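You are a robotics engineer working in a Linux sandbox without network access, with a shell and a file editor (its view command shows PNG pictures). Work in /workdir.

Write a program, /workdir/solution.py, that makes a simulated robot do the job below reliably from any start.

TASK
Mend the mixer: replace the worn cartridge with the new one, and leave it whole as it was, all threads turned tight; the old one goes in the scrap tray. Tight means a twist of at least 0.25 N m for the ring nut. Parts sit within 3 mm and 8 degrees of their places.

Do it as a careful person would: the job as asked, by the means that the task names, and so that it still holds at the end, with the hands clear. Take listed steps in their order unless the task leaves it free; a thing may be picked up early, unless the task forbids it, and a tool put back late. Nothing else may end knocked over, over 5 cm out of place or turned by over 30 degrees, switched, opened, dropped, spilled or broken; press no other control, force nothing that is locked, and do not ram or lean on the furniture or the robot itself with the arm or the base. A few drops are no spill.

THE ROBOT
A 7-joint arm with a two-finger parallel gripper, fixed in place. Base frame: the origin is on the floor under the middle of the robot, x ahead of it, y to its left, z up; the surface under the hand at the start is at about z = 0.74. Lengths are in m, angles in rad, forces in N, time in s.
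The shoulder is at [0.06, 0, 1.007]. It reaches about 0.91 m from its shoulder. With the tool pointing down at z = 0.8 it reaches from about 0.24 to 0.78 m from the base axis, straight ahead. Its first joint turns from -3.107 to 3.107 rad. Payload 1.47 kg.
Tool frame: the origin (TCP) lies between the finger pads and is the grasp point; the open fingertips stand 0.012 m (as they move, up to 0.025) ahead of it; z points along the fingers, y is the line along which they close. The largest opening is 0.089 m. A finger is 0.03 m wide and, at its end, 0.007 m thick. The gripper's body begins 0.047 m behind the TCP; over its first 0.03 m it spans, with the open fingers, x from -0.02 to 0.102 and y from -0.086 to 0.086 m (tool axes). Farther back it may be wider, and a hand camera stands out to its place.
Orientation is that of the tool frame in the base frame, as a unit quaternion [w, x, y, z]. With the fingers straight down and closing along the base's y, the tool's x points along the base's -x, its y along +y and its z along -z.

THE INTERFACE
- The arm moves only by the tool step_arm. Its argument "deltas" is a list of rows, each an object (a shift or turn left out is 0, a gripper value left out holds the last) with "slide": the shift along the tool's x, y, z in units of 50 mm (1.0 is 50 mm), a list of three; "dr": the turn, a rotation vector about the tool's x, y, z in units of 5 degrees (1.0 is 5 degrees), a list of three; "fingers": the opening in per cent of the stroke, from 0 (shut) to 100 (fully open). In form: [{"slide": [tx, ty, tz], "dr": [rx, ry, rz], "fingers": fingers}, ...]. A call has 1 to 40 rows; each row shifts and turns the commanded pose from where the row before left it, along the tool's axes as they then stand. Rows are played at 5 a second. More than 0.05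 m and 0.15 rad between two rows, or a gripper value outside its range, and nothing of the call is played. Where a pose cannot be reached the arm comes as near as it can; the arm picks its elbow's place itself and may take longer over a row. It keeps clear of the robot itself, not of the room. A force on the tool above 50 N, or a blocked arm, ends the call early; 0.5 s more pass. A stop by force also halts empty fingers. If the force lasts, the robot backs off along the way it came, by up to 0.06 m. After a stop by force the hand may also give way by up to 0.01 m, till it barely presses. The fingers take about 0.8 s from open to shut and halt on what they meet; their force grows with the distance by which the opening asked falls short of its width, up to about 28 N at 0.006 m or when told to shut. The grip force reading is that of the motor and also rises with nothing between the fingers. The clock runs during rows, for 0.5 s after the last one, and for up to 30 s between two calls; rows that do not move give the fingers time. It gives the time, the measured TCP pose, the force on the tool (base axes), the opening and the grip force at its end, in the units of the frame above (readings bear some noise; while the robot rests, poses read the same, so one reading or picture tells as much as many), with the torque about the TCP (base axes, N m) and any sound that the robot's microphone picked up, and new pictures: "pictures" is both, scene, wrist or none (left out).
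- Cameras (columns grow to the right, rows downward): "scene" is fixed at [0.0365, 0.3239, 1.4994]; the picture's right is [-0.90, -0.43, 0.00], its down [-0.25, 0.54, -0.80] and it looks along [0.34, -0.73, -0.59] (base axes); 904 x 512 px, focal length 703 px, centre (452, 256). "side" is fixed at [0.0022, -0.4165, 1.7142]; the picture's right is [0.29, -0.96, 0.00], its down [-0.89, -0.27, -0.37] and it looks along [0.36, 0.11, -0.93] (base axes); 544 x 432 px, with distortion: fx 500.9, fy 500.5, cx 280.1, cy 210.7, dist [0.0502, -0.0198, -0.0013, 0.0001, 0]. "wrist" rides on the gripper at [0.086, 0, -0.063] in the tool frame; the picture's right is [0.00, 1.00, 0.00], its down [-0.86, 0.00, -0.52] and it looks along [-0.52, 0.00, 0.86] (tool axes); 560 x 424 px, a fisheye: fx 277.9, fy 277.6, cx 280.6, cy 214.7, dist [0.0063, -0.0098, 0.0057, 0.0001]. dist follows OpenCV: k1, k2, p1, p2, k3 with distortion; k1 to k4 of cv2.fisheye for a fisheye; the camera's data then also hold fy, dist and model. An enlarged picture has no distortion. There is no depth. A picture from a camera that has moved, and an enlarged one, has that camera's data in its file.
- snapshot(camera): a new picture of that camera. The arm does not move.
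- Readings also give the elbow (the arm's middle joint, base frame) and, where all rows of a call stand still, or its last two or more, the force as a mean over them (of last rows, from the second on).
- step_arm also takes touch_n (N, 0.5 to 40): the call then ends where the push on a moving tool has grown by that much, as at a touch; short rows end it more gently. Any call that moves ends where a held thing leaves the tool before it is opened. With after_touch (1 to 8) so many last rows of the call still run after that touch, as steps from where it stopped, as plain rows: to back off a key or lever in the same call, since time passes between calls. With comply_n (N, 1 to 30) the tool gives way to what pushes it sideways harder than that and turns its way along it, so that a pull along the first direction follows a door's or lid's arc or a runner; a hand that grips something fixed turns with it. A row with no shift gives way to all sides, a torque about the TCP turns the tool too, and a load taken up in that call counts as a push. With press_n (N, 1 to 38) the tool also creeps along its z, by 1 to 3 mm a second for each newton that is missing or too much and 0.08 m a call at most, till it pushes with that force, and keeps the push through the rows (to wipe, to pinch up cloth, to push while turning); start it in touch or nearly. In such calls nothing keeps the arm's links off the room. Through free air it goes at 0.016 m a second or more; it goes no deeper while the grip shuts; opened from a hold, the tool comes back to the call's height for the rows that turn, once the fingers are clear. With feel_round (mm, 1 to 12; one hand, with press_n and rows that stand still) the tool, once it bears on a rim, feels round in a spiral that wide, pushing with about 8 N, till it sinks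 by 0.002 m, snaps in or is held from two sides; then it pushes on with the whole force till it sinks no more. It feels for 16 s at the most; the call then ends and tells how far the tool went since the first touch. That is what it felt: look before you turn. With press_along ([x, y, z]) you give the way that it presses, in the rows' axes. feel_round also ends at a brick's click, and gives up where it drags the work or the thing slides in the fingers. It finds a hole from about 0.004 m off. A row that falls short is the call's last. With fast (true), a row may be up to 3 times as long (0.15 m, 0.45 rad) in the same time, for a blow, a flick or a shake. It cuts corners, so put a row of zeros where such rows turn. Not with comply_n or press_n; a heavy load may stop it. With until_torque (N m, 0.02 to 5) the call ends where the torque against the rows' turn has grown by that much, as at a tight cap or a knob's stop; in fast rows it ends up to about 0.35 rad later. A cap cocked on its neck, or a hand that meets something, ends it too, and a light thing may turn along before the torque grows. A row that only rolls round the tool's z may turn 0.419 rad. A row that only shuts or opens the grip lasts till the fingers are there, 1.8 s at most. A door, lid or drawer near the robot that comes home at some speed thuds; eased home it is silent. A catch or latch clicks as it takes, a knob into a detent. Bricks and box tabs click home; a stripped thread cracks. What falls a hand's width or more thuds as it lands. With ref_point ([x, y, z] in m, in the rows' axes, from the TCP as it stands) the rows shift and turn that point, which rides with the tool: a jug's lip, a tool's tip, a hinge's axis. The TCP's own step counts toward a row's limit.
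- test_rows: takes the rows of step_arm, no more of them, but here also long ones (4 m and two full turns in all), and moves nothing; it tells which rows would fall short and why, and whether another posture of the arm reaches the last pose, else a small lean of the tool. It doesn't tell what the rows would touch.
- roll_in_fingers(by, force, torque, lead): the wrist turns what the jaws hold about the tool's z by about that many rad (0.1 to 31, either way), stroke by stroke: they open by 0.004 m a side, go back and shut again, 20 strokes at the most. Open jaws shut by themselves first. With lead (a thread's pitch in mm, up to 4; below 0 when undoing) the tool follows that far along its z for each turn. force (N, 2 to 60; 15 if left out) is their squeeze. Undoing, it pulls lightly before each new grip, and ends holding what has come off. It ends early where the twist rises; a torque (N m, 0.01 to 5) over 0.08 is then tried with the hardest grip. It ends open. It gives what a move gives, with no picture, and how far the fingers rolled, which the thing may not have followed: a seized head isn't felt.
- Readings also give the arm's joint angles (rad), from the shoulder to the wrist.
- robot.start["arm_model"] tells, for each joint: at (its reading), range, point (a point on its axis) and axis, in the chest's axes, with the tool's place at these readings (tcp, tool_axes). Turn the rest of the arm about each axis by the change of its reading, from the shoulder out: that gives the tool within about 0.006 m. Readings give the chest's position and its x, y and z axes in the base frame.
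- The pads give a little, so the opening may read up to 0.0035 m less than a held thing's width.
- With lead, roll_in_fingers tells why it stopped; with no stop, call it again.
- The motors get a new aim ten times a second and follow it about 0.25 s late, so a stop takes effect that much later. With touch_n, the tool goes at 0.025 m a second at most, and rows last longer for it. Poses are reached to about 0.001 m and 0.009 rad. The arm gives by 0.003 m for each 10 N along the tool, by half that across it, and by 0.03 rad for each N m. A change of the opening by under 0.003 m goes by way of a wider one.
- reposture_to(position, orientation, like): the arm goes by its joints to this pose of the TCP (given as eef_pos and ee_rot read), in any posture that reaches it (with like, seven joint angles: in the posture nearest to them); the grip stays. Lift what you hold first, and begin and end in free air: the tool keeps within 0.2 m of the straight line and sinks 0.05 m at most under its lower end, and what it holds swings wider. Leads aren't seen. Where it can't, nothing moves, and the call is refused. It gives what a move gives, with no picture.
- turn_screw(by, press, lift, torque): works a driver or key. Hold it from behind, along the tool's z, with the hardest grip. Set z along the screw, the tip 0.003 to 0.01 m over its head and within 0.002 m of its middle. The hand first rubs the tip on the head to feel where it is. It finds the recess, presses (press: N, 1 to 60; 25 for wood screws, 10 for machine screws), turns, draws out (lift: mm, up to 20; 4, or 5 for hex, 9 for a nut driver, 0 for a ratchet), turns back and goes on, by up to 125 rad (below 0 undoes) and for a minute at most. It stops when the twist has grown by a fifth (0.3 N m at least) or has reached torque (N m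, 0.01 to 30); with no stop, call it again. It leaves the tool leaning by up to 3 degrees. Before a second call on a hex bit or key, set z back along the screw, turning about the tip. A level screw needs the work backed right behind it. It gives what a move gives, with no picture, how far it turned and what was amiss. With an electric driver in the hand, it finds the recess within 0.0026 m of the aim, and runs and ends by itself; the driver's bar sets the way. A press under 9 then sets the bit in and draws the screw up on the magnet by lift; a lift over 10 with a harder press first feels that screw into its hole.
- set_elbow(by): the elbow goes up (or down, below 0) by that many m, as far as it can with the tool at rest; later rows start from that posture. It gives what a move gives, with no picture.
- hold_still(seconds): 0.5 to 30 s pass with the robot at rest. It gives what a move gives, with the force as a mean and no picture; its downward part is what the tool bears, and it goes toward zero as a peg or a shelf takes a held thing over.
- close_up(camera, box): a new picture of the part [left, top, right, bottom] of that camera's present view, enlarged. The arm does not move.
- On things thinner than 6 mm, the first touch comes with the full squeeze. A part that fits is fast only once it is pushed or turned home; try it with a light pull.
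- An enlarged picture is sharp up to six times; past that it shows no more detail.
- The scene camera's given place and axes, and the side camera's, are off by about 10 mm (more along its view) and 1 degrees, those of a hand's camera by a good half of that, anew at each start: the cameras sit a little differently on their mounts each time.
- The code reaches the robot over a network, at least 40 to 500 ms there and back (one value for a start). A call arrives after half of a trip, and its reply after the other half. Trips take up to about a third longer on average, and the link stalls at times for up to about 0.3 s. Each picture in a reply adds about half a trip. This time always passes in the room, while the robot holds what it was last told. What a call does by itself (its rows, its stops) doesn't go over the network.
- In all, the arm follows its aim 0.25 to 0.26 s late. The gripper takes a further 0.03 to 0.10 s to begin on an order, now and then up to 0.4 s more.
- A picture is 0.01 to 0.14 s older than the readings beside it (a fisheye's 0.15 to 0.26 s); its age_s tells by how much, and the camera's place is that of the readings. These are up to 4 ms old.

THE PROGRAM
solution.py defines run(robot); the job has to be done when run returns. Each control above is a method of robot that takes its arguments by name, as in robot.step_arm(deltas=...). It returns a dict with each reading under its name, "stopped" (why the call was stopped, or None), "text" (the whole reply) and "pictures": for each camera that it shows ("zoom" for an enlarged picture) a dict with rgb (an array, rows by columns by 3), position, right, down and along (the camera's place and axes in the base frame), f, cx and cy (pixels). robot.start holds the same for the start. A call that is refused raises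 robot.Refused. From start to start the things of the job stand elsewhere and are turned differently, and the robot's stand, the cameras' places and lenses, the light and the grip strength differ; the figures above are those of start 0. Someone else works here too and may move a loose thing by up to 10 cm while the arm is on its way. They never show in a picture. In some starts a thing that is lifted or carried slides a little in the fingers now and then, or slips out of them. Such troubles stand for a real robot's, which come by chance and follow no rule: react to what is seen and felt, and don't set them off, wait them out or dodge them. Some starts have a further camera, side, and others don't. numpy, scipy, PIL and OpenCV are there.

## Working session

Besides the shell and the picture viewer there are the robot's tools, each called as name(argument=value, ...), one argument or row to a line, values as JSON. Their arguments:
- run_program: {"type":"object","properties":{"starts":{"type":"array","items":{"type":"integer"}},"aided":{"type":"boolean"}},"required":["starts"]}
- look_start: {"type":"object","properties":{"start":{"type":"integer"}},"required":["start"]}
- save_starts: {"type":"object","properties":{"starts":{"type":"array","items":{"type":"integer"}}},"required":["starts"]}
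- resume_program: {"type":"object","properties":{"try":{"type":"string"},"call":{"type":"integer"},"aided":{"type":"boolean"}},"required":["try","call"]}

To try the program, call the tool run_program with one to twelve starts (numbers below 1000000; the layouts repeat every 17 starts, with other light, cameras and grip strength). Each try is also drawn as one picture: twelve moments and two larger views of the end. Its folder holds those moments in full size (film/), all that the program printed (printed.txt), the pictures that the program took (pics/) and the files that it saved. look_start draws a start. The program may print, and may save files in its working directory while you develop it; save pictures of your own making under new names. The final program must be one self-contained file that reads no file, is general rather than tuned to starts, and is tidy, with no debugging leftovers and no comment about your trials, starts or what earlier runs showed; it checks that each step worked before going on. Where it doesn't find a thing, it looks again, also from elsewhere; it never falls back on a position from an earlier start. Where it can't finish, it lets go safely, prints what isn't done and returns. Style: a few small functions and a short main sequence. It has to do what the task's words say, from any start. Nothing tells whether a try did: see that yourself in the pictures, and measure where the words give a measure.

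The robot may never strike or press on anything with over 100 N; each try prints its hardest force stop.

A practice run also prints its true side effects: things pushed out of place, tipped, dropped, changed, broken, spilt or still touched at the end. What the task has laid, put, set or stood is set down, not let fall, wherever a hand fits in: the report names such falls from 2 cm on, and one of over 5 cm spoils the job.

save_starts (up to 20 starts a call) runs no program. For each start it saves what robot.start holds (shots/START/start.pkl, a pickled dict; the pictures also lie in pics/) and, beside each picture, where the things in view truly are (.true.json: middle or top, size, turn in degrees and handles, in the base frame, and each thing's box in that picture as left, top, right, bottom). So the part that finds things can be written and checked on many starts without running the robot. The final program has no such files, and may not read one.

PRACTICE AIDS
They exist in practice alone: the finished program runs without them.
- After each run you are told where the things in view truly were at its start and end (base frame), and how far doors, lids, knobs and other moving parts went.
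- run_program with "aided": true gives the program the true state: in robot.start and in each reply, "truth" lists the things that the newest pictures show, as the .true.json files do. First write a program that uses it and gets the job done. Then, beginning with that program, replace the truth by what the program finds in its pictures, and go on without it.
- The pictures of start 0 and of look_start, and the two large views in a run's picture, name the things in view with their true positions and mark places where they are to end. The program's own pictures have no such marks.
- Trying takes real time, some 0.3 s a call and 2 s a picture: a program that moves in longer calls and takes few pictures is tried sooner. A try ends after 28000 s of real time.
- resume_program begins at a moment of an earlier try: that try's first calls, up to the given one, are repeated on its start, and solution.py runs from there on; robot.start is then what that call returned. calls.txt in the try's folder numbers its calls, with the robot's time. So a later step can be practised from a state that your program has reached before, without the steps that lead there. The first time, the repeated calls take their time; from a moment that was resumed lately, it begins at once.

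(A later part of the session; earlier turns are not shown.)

View /workdir/runs/024_start212/film.png

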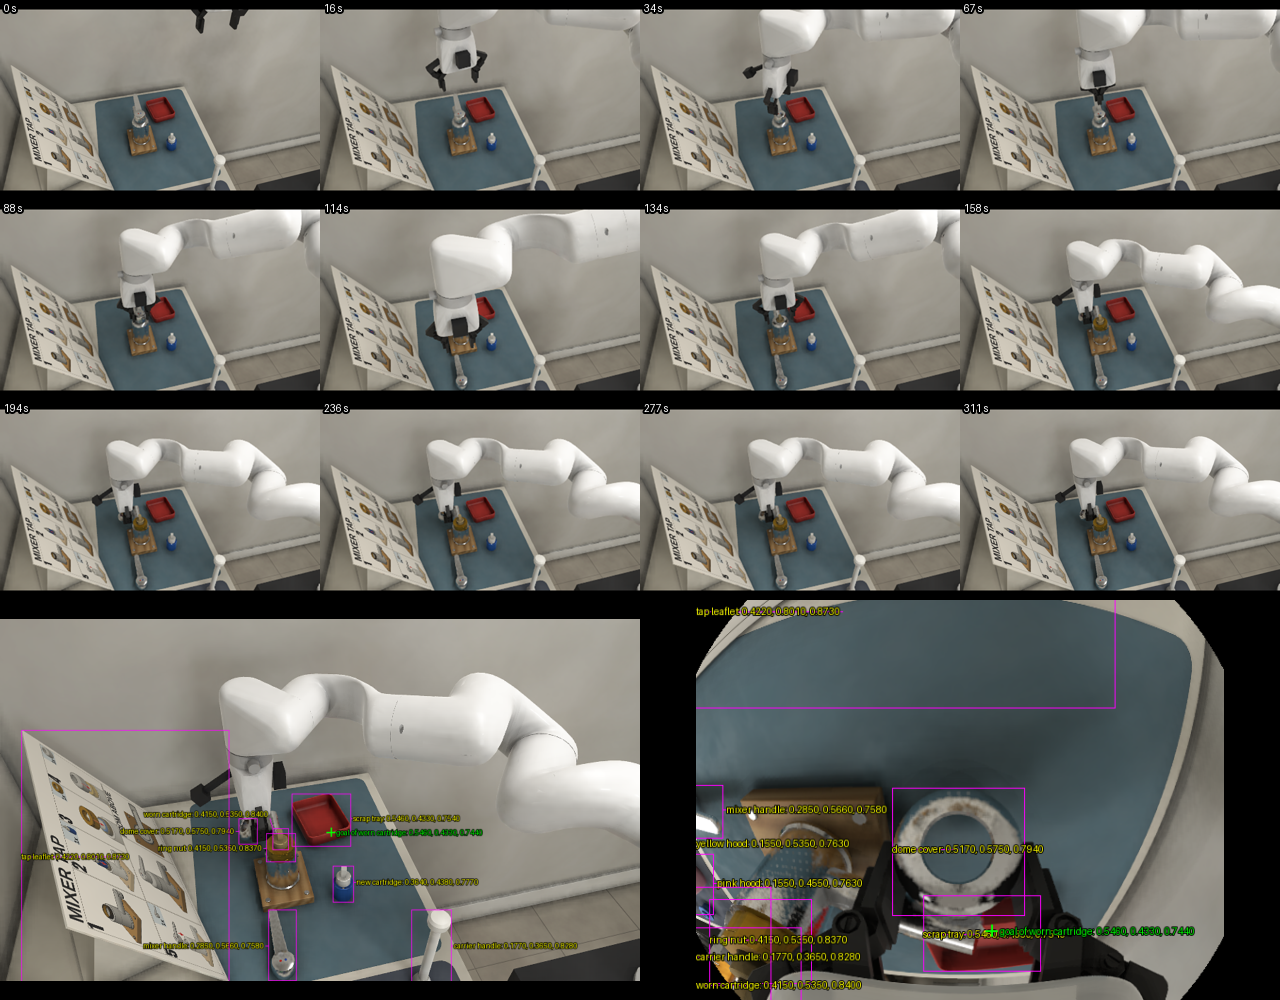

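```bash
cd /workdir && cat src/a_head.py src/b_vision.py
```

```text
"""Replace the cartridge of a mixer tap.

Handle, dome and ring nut come off and are parked on the mat, the worn cartridge goes
into the scrap tray, the new one goes in, and the parts go back on in reverse order.
Lengths are in m and angles in rad; a yaw is the heading of a thing's (or the tool's) x.
"""
import re
from collections import namedtuple

import cv2
import numpy as np
from scipy.optimize import least_squares
from scipy.spatial.transform import Rotation

UP = np.array([0.0, 0.0, 1.0])
TRIES = 6


class Setback(Exception):
    """Something did not work; the step may be tried again."""


def wrap(angle):
    return (angle + np.pi) % (2 * np.pi) - np.pi


def heading(yaw):
    return np.array([np.cos(yaw), np.sin(yaw), 0.0])


def turn(vector):
    return Rotation.from_rotvec(vector).as_matrix()


def apart(a, b):
    """Distance on the table's plane."""
    return np.linalg.norm((np.asarray(a) - b)[..., :2], axis=-1)


# ---------------------------------------------------------------- pictures

ANY = (-9, 9)
COLOURS = {  # bounds on the logarithms of red / blue, green / the other two, and brightness
    "mat": ((-0.46, -0.16), (0.005, 0.13), (-1.5, -0.2)),
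    "wood": ((0.28, 0.95), (-0.16, 0.19), ANY),
    "brass": ((0.7, 9), (0.2, 9), (-1.0, 9)),
    "gleam": ((0.15, 9), (0.065, 9), (-0.1, 9)),  # brass that mirrors a lamp
    "red": ((0.17, 9), (-9, -0.09), ANY),
    "blue": ((-9, -0.45), (-9, 0.06), ANY),
    "indigo": ((-9, -0.15), (-9, -0.035), ANY),
    "silver": ((-0.13, 0.2), (-0.06, 0.06), (-0.6, 9)),
}
SOFTNESS = (0.025, 0.01, 0.08)
MAT_RGB = np.array([0.42, 0.51, 0.56])  # as a share of white

# An outline is a level box with rounded corners (a circle by default) that has its colours
# inside, or with sign -1 outside. A pattern is a thing's outlines, the width of the cells
# in which it is sought, and the turn after which it looks the same (0 if it is round).
Outline = namedtuple("Outline", "colours height radius box offset sign", defaults=((0, 0), (0, 0), 1))
Pattern = namedtuple("Pattern", "outlines cell period least_score")
Found = namedtuple("Found", "score place yaw")

BOARD = Pattern((Outline("wood", 0.012, 0.047), Outline("mat", 0.012, 0.052, sign=-1)), 0.008, 0, 0.36)
DOT_HEIGHT = 0.0276
DOTS = Pattern((Outline("red", DOT_HEIGHT, 0.0017, offset=(0, 0.004)),
                Outline("indigo", DOT_HEIGHT, 0.0017, offset=(0, -0.004))), 0.0008, 2 * np.pi, 0.55)
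DOME_TOP = Pattern((Outline("silver", 0.0295, 0.014, sign=-1),
                    Outline("silver", 0.023, 0.0255)), 0.0012, 0, 0.5)
NUT_TOP = Pattern((Outline("brass gleam", 0.017, 0.013, sign=-1),
                   Outline("brass gleam", 0.017, 0.024)), 0.0012, 0, 0.5)
NEW_BODY = Pattern((Outline("blue", 0.002, 0.0175), Outline("silver", 0.040, 0.012),
                    Outline("silver", 0.057, 0.012)), 0.0012, 0, 0.27)
WORN_BODY = Pattern((Outline("wood", 0.002, 0.0175), Outline("wood", 0.040, 0.0175)), 0.0012, 0, 0.3)
TRAY_RIM = Pattern((Outline("red", 0.028, 0.01, box=(0.035, 0.045)),), 0.002, np.pi, 0.4)


def grid(centre, half, cell):
    """A level square of points round a centre; its rows go along y, its columns along x."""
    n = int(np.ceil(half / cell))
    x, y = np.meshgrid(*[np.arange(-n, n + 1) * cell] * 2)
    return centre + np.dstack([x, y, np.zeros_like(x)])


def project(camera, points):
    """The pixels at which a camera shows points of the base frame."""
    x, y, z = ((points - camera["position"]) @ camera[axis] for axis in ("right", "down", "along"))
    k = camera.get("dist")
    if camera.get("model") == "fisheye":
        r = np.hypot(x, y) + 1e-9
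        angle = np.arctan2(r, z)
        scale = angle * np.polyval([*k[3::-1], 1], angle ** 2) / r
    else:
        scale = 1 / np.maximum(z, 1e-3)
        if k is not None:
            scale = scale * np.polyval([k[1], k[0], 1], np.minimum((x * x + y * y) * scale ** 2, 1))
    return np.stack([camera["cx"] + camera["f"] * x * scale,
                     camera["cy"] + camera.get("fy", camera["f"]) * y * scale], -1)


def resample(camera, image, points):
    """An image's values at a 2-d array of points; NaN where they lie outside of it."""
    pixels = (project(camera, points) - 0.5).astype(np.float32)
    return cv2.remap(image, pixels, None, cv2.INTER_LINEAR, borderValue=(np.nan,) * 3)


def brightest_white(rgb):
    """The colour of the picture's brightest fifth, which is taken to be white."""
    pixels = rgb[::3, ::3].reshape(-1, 3).astype(float)
    pixels = pixels[pixels.max(1) < 250]
    level = pixels.min(1)
    return np.median(pixels[level >= np.percentile(level, 80)], 0)


class View:
    """A picture with its colours balanced."""

    def __init__(self, camera, white=None):
        self.camera = camera
        self.rgb = cv2.GaussianBlur(camera["rgb"].astype(np.float32), (0, 0), 0.8)
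        white = brightest_white(camera["rgb"]) if white is None else white
        r, g, b = np.log(self.rgb / white + 0.03).astype(np.float32).transpose(2, 0, 1)
        self.tones = np.dstack([r - b, g - (r + b) / 2, (r + g + b) / 3])

    def shows(self, colours, points):
        """How well each point has one of the named colours, from 0 to 1; 0 outside the picture."""
        tones = resample(self.camera, self.tones, points)[:, :, None]
        low, high = np.moveaxis([COLOURS[name] for name in colours.split()], -1, 0)
        inside = (np.minimum(tones - low, high - tones) / SOFTNESS).min(-1).max(-1)
        return np.nan_to_num(0.5 + 0.5 * np.tanh(inside / 2)).astype(np.float32)

    def match(self, pattern, near, reach, cell, soft, yaws, allowed):
        """The best fit of a pattern whose foot stands level with near and within reach of it."""
        size = max(np.hypot(*o.box) + np.hypot(*o.offset) + o.radius for o in pattern.outlines) + 3 * soft
        places, patch = grid(near, reach, cell), grid(np.zeros(3), size, cell)
        half = (len(places) + len(patch) - 2.5) / 2 * cell
        plans = [self.shows(o.colours, grid(near + o.height * UP, half, cell)) for o in pattern.outlines]
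        best, mask = Found(0, near, 0), allowed(places)
        for yaw in yaws:
            local = (patch @ turn(yaw * UP))[..., :2]
            fits = [cv2.matchTemplate(plan, edge_filter(o, local, soft), cv2.TM_CCORR)
                    for o, plan in zip(pattern.outlines, plans)]
            scores = mask * np.prod(np.maximum(fits, 0), 0) ** (1 / len(fits))
            if scores.max() > best.score:
                best = Found(scores.max(), places.reshape(-1, 3)[scores.argmax()], yaw)
        return best

    def find(self, pattern, near, reach, allowed=lambda places: 1):
        """Where a pattern is, sought first roughly and then finely; None if it is not there."""
        cell, steps = pattern.cell, 24
        yaws = np.arange(steps) * pattern.period / steps if pattern.period else [0]
        rough = self.match(pattern, near, reach, cell, 1.5 * cell, yaws, allowed)
        if rough.score < pattern.least_score:
            return None
        yaws = rough.yaw + np.linspace(-1, 1, 41) * pattern.period / steps if pattern.period else [0]
        fine = self.match(pattern, rough.place, 2 * cell, cell / 8, cell, yaws, allowed)
        return fine._replace(score=rough.score)


def box_distance(points, half):
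    """Signed distance of 2-d points from the edge of a box round the origin."""
    beyond = np.abs(points) - half
    return np.linalg.norm(np.maximum(beyond, 0), axis=-1) + np.minimum(beyond.max(-1), 0)


def edge_filter(outline, points, soft):
    """Weights that give the mean just inside an outline less the mean just outside it."""
    depth = outline.sign * (outline.radius - box_distance(points - outline.offset, outline.box)) / soft
    weights = depth * np.exp(-depth ** 2 / 2)
    inner, outer = np.maximum(weights, 0), np.maximum(-weights, 0)
    return (inner / inner.sum() - outer / outer.sum()).astype(np.float32)


def cartridge_yaw(view, foot):
    """The heading of the two white marks on the new cartridge's shoulder; None if none shows."""
    angles = np.radians(np.arange(360))
    ring = np.array([[foot + r * heading(a) + 0.040 * UP for a in angles] for r in (0.0140, 0.0148, 0.0156)])
    blue = view.shows("blue", ring).mean(0)
    blue = np.mean([np.roll(blue, shift) for shift in range(-4, 5)], 0)
    marks = np.maximum(np.minimum(np.roll(blue, 12), np.roll(blue, -12)) - blue, 0).reshape(2, 180).sum(0)
    weights = marks * (np.abs(wrap(2 * (angles[:180] - angles[marks.argmax()]))) < 0.3)
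    return np.angle(weights @ np.exp(2j * angles[:180])) / 2 if marks.max() > 0.2 else None
```

```bash
cd /workdir && cat src/c_arm.py src/d_bench.py
```

```text
# ---------------------------------------------------------------- the arm and its camera

SHOULDER = np.array([0.06, 0.0, 0.0])
FULL_OPENING = 0.0889
ROLL_LIMIT = 2.7


def down(yaw):
    """The orientation of the tool pointing down."""
    return turn(yaw * UP) @ np.diag([1.0, -1.0, -1.0])


def yaw_of(rot):
    return np.arctan2(rot[1, 0] + rot[0, 1], rot[0, 0] - rot[1, 1])


def bearing(place):
    """The heading of a place from the shoulder."""
    return np.arctan2(place[..., 1], place[..., 0] - SHOULDER[0])


def roll_at(place, yaw):
    """The angle of the last joint with the elbow up and the tool pointing down."""
    return wrap(bearing(place) - yaw)


def tip_length(opening):
    """How far the fingertips stand ahead of the TCP."""
    return np.sqrt(0.055 ** 2 - (opening / 2 - 0.009) ** 2) - 0.030


def row(start, end):
    """The row of step_arm that leads from one pose to another."""
    (pos, rot), (to_pos, to_rot) = start, end
    return {"slide": (rot.T @ (to_pos - pos) / 0.05).tolist(),
            "dr": (Rotation.from_matrix(rot.T @ to_rot).as_rotvec(degrees=True) / 5).tolist()}


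class Arm:
    """Moves in the base frame, with the tool pointing down."""

    def __init__(self, robot):
        self.robot, self.now = robot, robot.start
        self.aim = self.pos, self.rot  # estimate of the pose that the robot was last told
        self.grip = None
        self.snapped = False  # whether the latest snap or pop heard was a snap

    @property
    def pos(self):
        return np.array(self.now["eef_pos"])

    @property
    def rot(self):
        return Rotation.from_quat(np.roll(self.now["ee_rot"], -1)).as_matrix()

    @property
    def yaw(self):
        return yaw_of(self.aim[1])

    def reachable(self, pos):
        """The point itself, or the highest one below it that the tool can reach."""
        level = self.robot.start["chest position"][2] - 0.247
        room = np.sqrt(max(0.644 ** 2 - (apart(pos, SHOULDER) - 0.076) ** 2, 0.05 ** 2))
        return np.array([pos[0], pos[1], min(pos[2], level + room)])

    def play(self, rows, **options):
        """Play rows; tells whether they ran to their end."""
        for first in range(0, len(rows), 40):
            self.now = self.robot.step_arm(deltas=rows[first:first + 40], **options)
            for sound in re.findall("snap|pop", str(self.now.get("heard"))):
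                self.snapped = sound == "snap"
            if self.now["stopped"]:
                break
        pos, rot = self.aim
        trust = 1 if self.now["stopped"] or "press_n" in options or np.linalg.norm(self.pos - pos) > 0.003 else 0.5
        self.aim = (pos + trust * (self.pos - pos),
                    rot @ turn(trust * Rotation.from_matrix(rot.T @ self.rot).as_rotvec()))
        if self.grip and self.now["opening"] < self.grip.part.width - 0.005:
            part, self.grip = self.grip.part, None
            raise Setback(f"the {part.name} slipped out of the fingers")
        return not self.now["stopped"]

    def move(self, pos, yaw=None, step=0.03, **options):
        """Move in a line, rolling the way that keeps the last joint in its range."""
        start, rot = self.aim
        yaw = self.yaw if yaw is None else yaw
        roll = self.now["joint angles"][6]
        roll += wrap(roll_at(start, self.yaw) - roll)
        swing = wrap(bearing(pos) - bearing(start)) + roll - roll_at(pos, yaw)
        lean = Rotation.from_matrix(rot @ down(self.yaw).T).as_rotvec()
        count = int(max(np.linalg.norm(pos - start) / step, (abs(swing) + np.linalg.norm(lean)) / 0.135)) + 1
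        poses = [self.aim] + [(self.reachable(start + t * (pos - start)),
                               turn((1 - t) * lean) @ down(self.yaw + t * swing))
                              for t in np.arange(1, count + 1) / count]
        if max(np.linalg.norm(b[0] - a[0]) for a, b in zip(poses, poses[1:])) > 0.049 and step > 0.002:
            return self.move(pos, yaw, step / 2, **options)
        self.aim = poses[-1]
        return self.play([row(a, b) for a, b in zip(poses, poses[1:])], **options)

    def go(self, pos, yaw=None, step=None):
        """Move through free air, gently when carrying, and make sure of having arrived."""
        yaw = self.yaw if yaw is None else yaw
        step = step or (0.012 if self.grip else 0.03)
        for _ in range(3):
            if not self.move(pos, yaw, step) and "left the tool" not in self.now["stopped"]:
                break
            if np.linalg.norm(self.pos - self.reachable(pos)) < 0.007 and abs(wrap(yaw_of(self.rot) - yaw)) < 0.05:
                return
        raise Setback(f"the hand did not get to {np.round(pos, 3)}")

    def settle(self, pos, yaw=None, within=0.0007):
        """Go to a pose and correct what is left of the error sideways."""
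        yaw = self.yaw if yaw is None else yaw
        for _ in range(20):
            self.go(pos, yaw)
            if apart(self.pos, pos) < within:
                return

    def level(self, z):
        """The point at a height over or under the tool."""
        return np.array([*self.aim[0][:2], z])

    def lower(self, z, force):
        """Go down until the tool bears on something with a force; False if it gets to z instead."""
        for _ in range(TRIES):
            self.move(self.level(z), step=0.002, touch_n=5)
            if self.pos[2] < z + 0.002:
                return False
            self.play([{}] * 6, press_n=force)
            if self.now["force"][2] > force / 2:
                return True
        return False

    def spin(self, angle, rise=0.0, step=0.3, **options):
        """Roll the tool, clockwise as seen from above; tells whether it went all the way."""
        count = int(np.ceil(abs(angle) / step))
        pos, rot = self.aim
        self.aim = pos + rise * UP, rot @ turn(angle * UP)
        return self.play([row((pos, rot), (pos + rise / count * UP, rot @ turn(angle / count * UP)))] * count,
                         **options)

    def fingers(self, opening):
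        """Shut or open the fingers, which lets go of what they held; gives the opening reached."""
        self.grip = None
        self.play([{"fingers": min(100, 100 * opening / FULL_OPENING)}, {}, {}])
        return self.now["opening"]

    def raise_elbow(self):
        """Bring the elbow back over the arm if it has swung aside, where it would cost reach."""
        if abs(self.now["joint angles"][2]) > 0.5:
            like = [float(bearing(self.pos)), 0.2, 0, 1.6, 0, 1.4, float(roll_at(self.pos, self.yaw))]
            try:
                self.now = self.robot.reposture_to(position=self.now["eef_pos"],
                                                   orientation=self.now["ee_rot"], like=like)
                self.aim = self.pos, self.rot
            except self.robot.Refused:
                pass


def corrected(camera, rot, error):
    """A hand camera's data with the error of its mount (shift and turn, tool axes) taken out."""
    twist = turn(rot @ error[3:])
    axes = {axis: twist @ camera[axis] for axis in ("right", "down", "along")}
    return dict(camera, position=camera["position"] + rot @ error[:3], **axes)


class Eye:
    """The wrist camera."""

    def __init__(self, arm):
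        self.arm, self.white, self.error = arm, None, np.zeros(6)
        self.first = arm.now["pictures"]["wrist"], arm.pos, arm.rot

    def look(self, point=None, radius=None):
        """A new picture: the whole of it, or enlarged round a point."""
        arm = self.arm
        arm.play([{}])
        if point is None:
            camera = arm.robot.snapshot(camera="wrist")["pictures"]["wrist"]
        else:
            camera = arm.robot.close_up(camera="wrist", box=self.box(point, radius))["pictures"]["zoom"]
        return View(corrected(camera, arm.rot, self.error), self.white)

    def box(self, point, radius):
        """The part of the present picture that shows the surroundings of a point."""
        camera, pos, rot = self.first
        point = pos + rot @ self.arm.rot.T @ (point - self.arm.pos)
        size = np.array(camera["rgb"].shape[1::-1])
        half = int(np.clip(camera["f"] * radius / np.linalg.norm(point - camera["position"]), 45, 160))
        centre = np.clip(project(camera, point).astype(int), half, size - half)
        return [*(centre - half).tolist(), *(centre + half).tolist()]

    def balance(self, view, mixer):
        """Take the colour balance from the mat round the mixer."""
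        points = grid(mixer, 0.15, 0.005)
        colours = resample(view.camera, view.rgb, points)[apart(points, mixer) > 0.07]
        self.white = np.nanmedian(colours, 0) / MAT_RGB


# ---------------------------------------------------------------- the parts and the bench

# width: between the fingers; hold: height of the fingertips over the part's foot when gripped;
# seat, rim: height of its foot over the table when fitted, and where it can first meet the mixer;
# top, probe: height at which fingertips of that opening meet the fitted part;
# flats: the turn between two ways of gripping it (0 if it is round).
Part = namedtuple("Part", "name pattern width hold seat rim top probe flats radius height lever")
HANDLE = Part("handle", DOTS, 0.0375, 0.004, 0.120, 0.138, 0.1467, 0, np.pi, 0.019, 0.035, 0.072)
DOME = Part("dome", DOME_TOP, 0.0545, 0.003, 0.088, 0.106, 0.1167, 0.03, 0, 0.028, 0.029, 0)
NUT = Part("ring nut", NUT_TOP, 0.048, 0.003, 0.089, 0.106, 0.106, 0.03, 0, 0.024, 0.017, 0)
WORN = Part("worn cartridge", WORN_BODY, 0.0238, 0.0425, 0.063, 0.101, 0.138, 0, 0, 0.018, 0.075, 0)
NEW = Part("new cartridge", NEW_BODY, 0.009, 0.059, 0.063, 0.101, 0.138, 0, np.pi / 2, 0.018, 0.075, 0)

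TABLE_GUESS = 0.74
TRAVEL_HEIGHT, SURVEY_HEIGHT = 0.22, 0.28  # of the TCP over the table
FINGER_PLAY = 0.018  # how much wider than a part the fingers open
SLIDE_ROOM = 0.016  # how far a part may have slid down in the fingers
LOW, WALL = 0.035, 9.0  # heights taken for unknown things on the mat and beside it
ALL_YAWS = np.arange(16) * np.pi / 8


def footprint(place, yaw, radius, length, top):
    """Points round a disc that is drawn out along a heading, each with the height of its top."""
    points = [place + along * heading(yaw) + radius * heading(angle)
              for along in np.arange(0, length + 0.01, 0.012) for angle in ALL_YAWS]
    return np.array(points) * [1, 1, 0] + top * UP


def hand_boxes(part):
    """Fingers, knuckles and body of the hand at a part: underside, middle along x, half sizes."""
    half = (part.width + FINGER_PLAY) / 2
    return [(part.hold, 0, (0.016, half + 0.02)),
            (part.hold + 0.03, 0, (0.022, half + 0.04)),
            (part.hold + 0.066, 0.033, (0.077, 0.086))]


def clearance(points, boxes, places, yaw):
    """At each place, the least distance of some boxes from the points that stand as high as they."""
    room = np.full(len(places), 1.0)
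    for underside, middle, half in boxes:
        local = (points[points[:, 2] > underside] - places[:, None]) @ turn(yaw * UP)
        room = np.minimum(room, box_distance(local[..., :2] - (middle, 0), half).min(1, initial=1))
    return room


class Bench:
    """What stands where: the mixer, the mat, the tray and the parts on the mat."""

    def __init__(self, mixer, yaw, views):
        self.mixer, self.yaw = mixer, yaw
        self.tray, self.lying, self.failed_yaws = None, {}, []
        cells = grid(mixer, 0.42, 0.005)
        mat = np.max([view.shows("mat", cells) for view in views], 0) > 0.5
        mat = cv2.morphologyEx(cv2.medianBlur(mat.astype(np.uint8), 3), cv2.MORPH_OPEN, np.ones((3, 3)))
        labels = cv2.connectedComponents(mat, connectivity=4)[1]
        near = labels[(apart(cells, mixer) < 0.14) & (mat > 0)]
        if near.size < 500:
            raise Setback("the mat round the mixer was not seen")
        mat = (labels == np.bincount(near).argmax()) & (apart(cells, mixer) > 0.06)
        outside = np.ones(mat.shape, np.uint8)
        cv2.fillConvexPoly(outside, cv2.convexHull(cv2.findNonZero(mat.astype(np.uint8))), 0)
        self.beyond = cv2.distanceTransform(outside, cv2.DIST_L2, 5) * 0.005
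        self.spots = cells[::3, ::3][mat[::3, ::3]]
        cells, mat, beyond = cells[::2, ::2] * [1, 1, 0], mat[::2, ::2], self.beyond[::2, ::2]
        self.obstacles = np.vstack([cells[~mat & (beyond < 0.012)] + LOW * UP,
                                    cells[np.abs(beyond - 0.034) < 0.007] + WALL * UP,
                                    footprint(mixer, yaw, 0.028, 0, WORN.top),
                                    footprint(mixer, yaw, 0.013, 0.1, 0.1)])

    def on_mat(self, places, margin):
        """Whether places lie on the mat, or within a margin of it, and clear of the mixer."""
        index = np.rint((places - self.mixer) / 0.005).astype(int) + len(self.beyond) // 2
        index = np.clip(index, 0, len(self.beyond) - 1)
        return (self.beyond[index[..., 1], index[..., 0]] < margin) & (apart(places, self.mixer) > 0.045)

    def best_pose(self, part, boxes, places, yaws, costs=0):
        """The place and tool yaw, out of some, that leave most room, and that room."""
        others = [footprint(found.place, found.yaw, other.radius, other.lever, other.height)
                  for other, found in {WORN: self.tray, **self.lying}.items() if found and other is not part]
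        points, poses = np.vstack([self.obstacles, *others]), []
        for yaw in yaws:
            room = clearance(points, boxes, places, yaw)
            roll = np.maximum(np.abs(roll_at(places, yaw)), abs(roll_at(self.mixer, yaw)))
            failures = sum(np.cos(yaw - other) > 0.6 for other in self.failed_yaws)
            worth = np.minimum(room, 0.02) - (room < 0) - costs - 0.02 * failures \
                - 0.001 * roll - 10 * (roll > ROLL_LIMIT)
            best = worth.argmax()
            poses.append((worth[best], places[best], yaw, room[best]))
        return max(poses, key=lambda pose: pose[0])[1:]

    def grip_pose(self, part, found):
        """Where to grip a part on the mat."""
        yaws = found.yaw + np.arange(0, 6.2, part.flats) if part.flats else ALL_YAWS
        if part is HANDLE:
            yaws = [yaw for yaw in yaws if abs(roll_at(self.mixer, self.yaw + yaw - found.yaw)) < ROLL_LIMIT]
        return self.best_pose(part, hand_boxes(part), found.place[None], yaws)[:2]

    def parking_boxes(self, grip):
        part = grip.part
        own = (0, np.cos(grip.yaw) * part.lever / 2, (part.radius + part.lever / 2, part.radius))
        return hand_boxes(part) + [own]

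    def parking_pose(self, grip):
        """A free spot for the held part: near the mixer, back from the table's edge, well within reach."""
        across, reach = heading(self.yaw + np.pi / 2), apart(self.spots, SHOULDER)
        depth = self.spots @ across * np.sign(self.mixer @ across)
        costs = 0.02 * apart(self.spots, self.mixer) + 0.2 * np.maximum(depth.min() + 0.11 - depth, 0) \
            + np.abs(reach - np.clip(reach, 0.33, 0.66))
        place, yaw, room = self.best_pose(grip.part, self.parking_boxes(grip), self.spots, ALL_YAWS, costs)
        if room < 0:
            raise Setback(f"there is no free spot for the {grip.part.name}")
        return place, yaw

    def still_free(self, view, grip, place, yaw):
        """Whether a picture shows room at a parking spot; if it doesn't, the spot is given up."""
        cells = grid(place, 0.06 + grip.part.lever / 2, 0.005)
        tops = cells * [1, 1, 0] + LOW * UP
        taken = view.shows("blue red" if grip.part is HANDLE else "blue red brass gleam silver", cells) > 0.7
        taken = cv2.erode(taken.astype(np.uint8), np.ones((2, 2))) > 0
        free = clearance(tops[taken], self.parking_boxes(grip), place[None], yaw)[0] > -0.002
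        self.spots = self.spots[free | (apart(self.spots, place) > 0.04)]
        return free

    def tray_pose(self, tray):
        """Where to stand the worn cartridge in the tray."""
        shifts = grid(np.zeros(3), 1, 0.5).reshape(-1, 3) * [0.012, 0.022, 0]
        places = tray.place + shifts @ turn(-tray.yaw * UP)
        costs = 0.05 * apart(places, tray.place) + np.maximum(apart(places, SHOULDER) - 0.69, 0)
        return self.best_pose(WORN, hand_boxes(WORN), places, ALL_YAWS, costs)[:2]


def mixer_guesses(pictures):
    """Places where the cameras show a wooden board on the mat, the best agreed on first."""
    centre = SHOULDER + TABLE_GUESS * UP
    finds = [View(camera).find(BOARD, centre, 0.75, lambda places: apart(places, centre) < 0.75)
             for camera in pictures]
    finds = [found for found in finds if found]
    finds.sort(key=lambda a: -a.score - sum(b.score for b in finds if apart(a.place, b.place) < 0.07))
    return [found.place for found in finds]


def find_mixer(arm, eye):
    """Bring the hand over the mixer and give its rough place."""
    pictures = list(arm.robot.start["pictures"].values())
    for direction in (0, 0.7, 1.4, -0.7, -1.4, None):
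        for guess in mixer_guesses(pictures):
            arm.raise_elbow()
            arm.go(guess - 0.05 * heading(bearing(guess)) + (SURVEY_HEIGHT + 0.03) * UP, bearing(guess))
            view = eye.look()
            board = view.find(BOARD, guess, 0.1)
            if board:
                eye.balance(view, board.place)
                foot = board.place + HANDLE.seat * UP
                handle = eye.look(foot + DOT_HEIGHT * UP, 0.08).find(DOTS, foot, 0.06)
                if handle:
                    return handle.place - HANDLE.seat * UP
                eye.white = None
        if direction is not None:
            arm.go(SHOULDER + 0.36 * heading(direction) + (TABLE_GUESS + 0.38) * UP, direction)
            pictures = [eye.look().camera, arm.robot.snapshot(camera="scene")["pictures"]["scene"]]
    raise Setback("the mixer was not found")


def dots_of(mixer, yaw):
    """The red and the blue dot of the fitted handle."""
    middle = mixer + (HANDLE.seat + DOT_HEIGHT) * UP
    return middle + np.outer([1, -1], 0.004 * heading(yaw + np.pi / 2))


def calibrate(sightings, guess, height_doubt):
    """The camera's error, and the mixer's place and yaw, that explain sightings of the dots."""
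    def misses(x):
        dots, out = dots_of(x[6:9], x[9]), []
        for camera, rot, seen in sightings:
            scale = np.linalg.norm(dots[0] - camera["position"]) / camera["f"]
            out.append((project(corrected(camera, rot, x[:6]), dots) - project(camera, seen)) * scale)
        return np.r_[np.ravel(out) / 0.0002, x[:3] / 0.006, x[3:6] / 0.01, (x[8] - guess[2]) / height_doubt]

    red, blue = sightings[0][2]
    start = [*np.zeros(6), *guess, np.arctan2(*(red - blue)[1::-1]) - np.pi / 2]
    fit = least_squares(misses, start, loss="soft_l1", f_scale=2, x_scale=0.001)
    if np.median(np.abs(fit.fun)) > 2:
        raise Setback("the pictures of the handle do not agree")
    return fit.x[:6], fit.x[6:9], fit.x[9]


def feel_top(arm, mixer, part):
    """Press the fingertips on the mixer; gives how much higher they stop than on a fitted part."""
    arm.fingers(part.probe)
    expected = mixer + (part.top + tip_length(part.probe)) * UP
    arm.settle(expected + 0.04 * UP)
    touched = arm.lower(expected[2] - 0.016, 10)
    excess = arm.pos[2] - expected[2]
    arm.go(expected + 0.04 * UP, step=0.01)
    return excess if touched else -np.inf


def survey(arm, eye):
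    """Find the mixer, calibrate the wrist camera on its handle, and map the mat."""
    eye.error, eye.white = np.zeros(6), None
    guess = find_mixer(arm, eye)
    arm.raise_elbow()
    sightings, wide = [], []
    for roll, height in [(roll, SURVEY_HEIGHT) for roll in (2.3, 0.8, -0.8, -2.3)] \
            + [(roll, TRAVEL_HEIGHT - 0.015) for roll in (-2.0, 0, 2.0)]:
        arm.go(guess + height * UP, bearing(guess) - roll)
        view = eye.look(dots_of(guess, 0)[0], 0.04)
        handle = view.find(DOTS, guess + HANDLE.seat * UP, 0.035)
        if handle:
            sightings.append((view.camera, arm.rot, dots_of(handle.place - HANDLE.seat * UP, handle.yaw)))
        if height == SURVEY_HEIGHT:
            wide.append((eye.look().camera, arm.rot))
    if len(sightings) < 5:
        raise Setback("the handle was not seen from enough sides")
    _, mixer, _ = calibrate(sightings, guess, 0.01)
    excess = feel_top(arm, mixer, HANDLE)
    if np.isinf(excess):
        raise Setback("the handle was not felt")
    eye.error, mixer, yaw = calibrate(sightings, mixer + excess * UP, 0.0001)
    views = [View(corrected(camera, rot, eye.error), eye.white) for camera, rot in wide]
    bench = Bench(mixer, yaw, views)
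    bench.tray = best_find(bench, views, TRAY_RIM)
    bench.lying[NEW] = best_find(bench, views, NEW_BODY)
    return bench


def find_on_mat(bench, view, pattern, near, reach, margin=0.1):
    """A thing on or beside the mat, within reach of a place; None if the picture doesn't show it."""
    found = view.find(pattern, near, reach, lambda places: bench.on_mat(places, margin))
    if found and pattern is NEW_BODY:
        yaw = cartridge_yaw(view, found.place)
        return None if yaw is None else found._replace(yaw=yaw)
    return found


def best_find(bench, views, pattern, margin=0.03):
    """The clearest sight of a thing anywhere on the mat in some pictures, or None."""
    low, high = bench.spots.min(0), bench.spots.max(0)
    reach = (high - low).max() / 2 + margin
    finds = [find_on_mat(bench, view, pattern, (low + high) / 2, reach, margin) for view in views]
    return max(filter(None, finds), key=lambda found: found.score, default=None)
```

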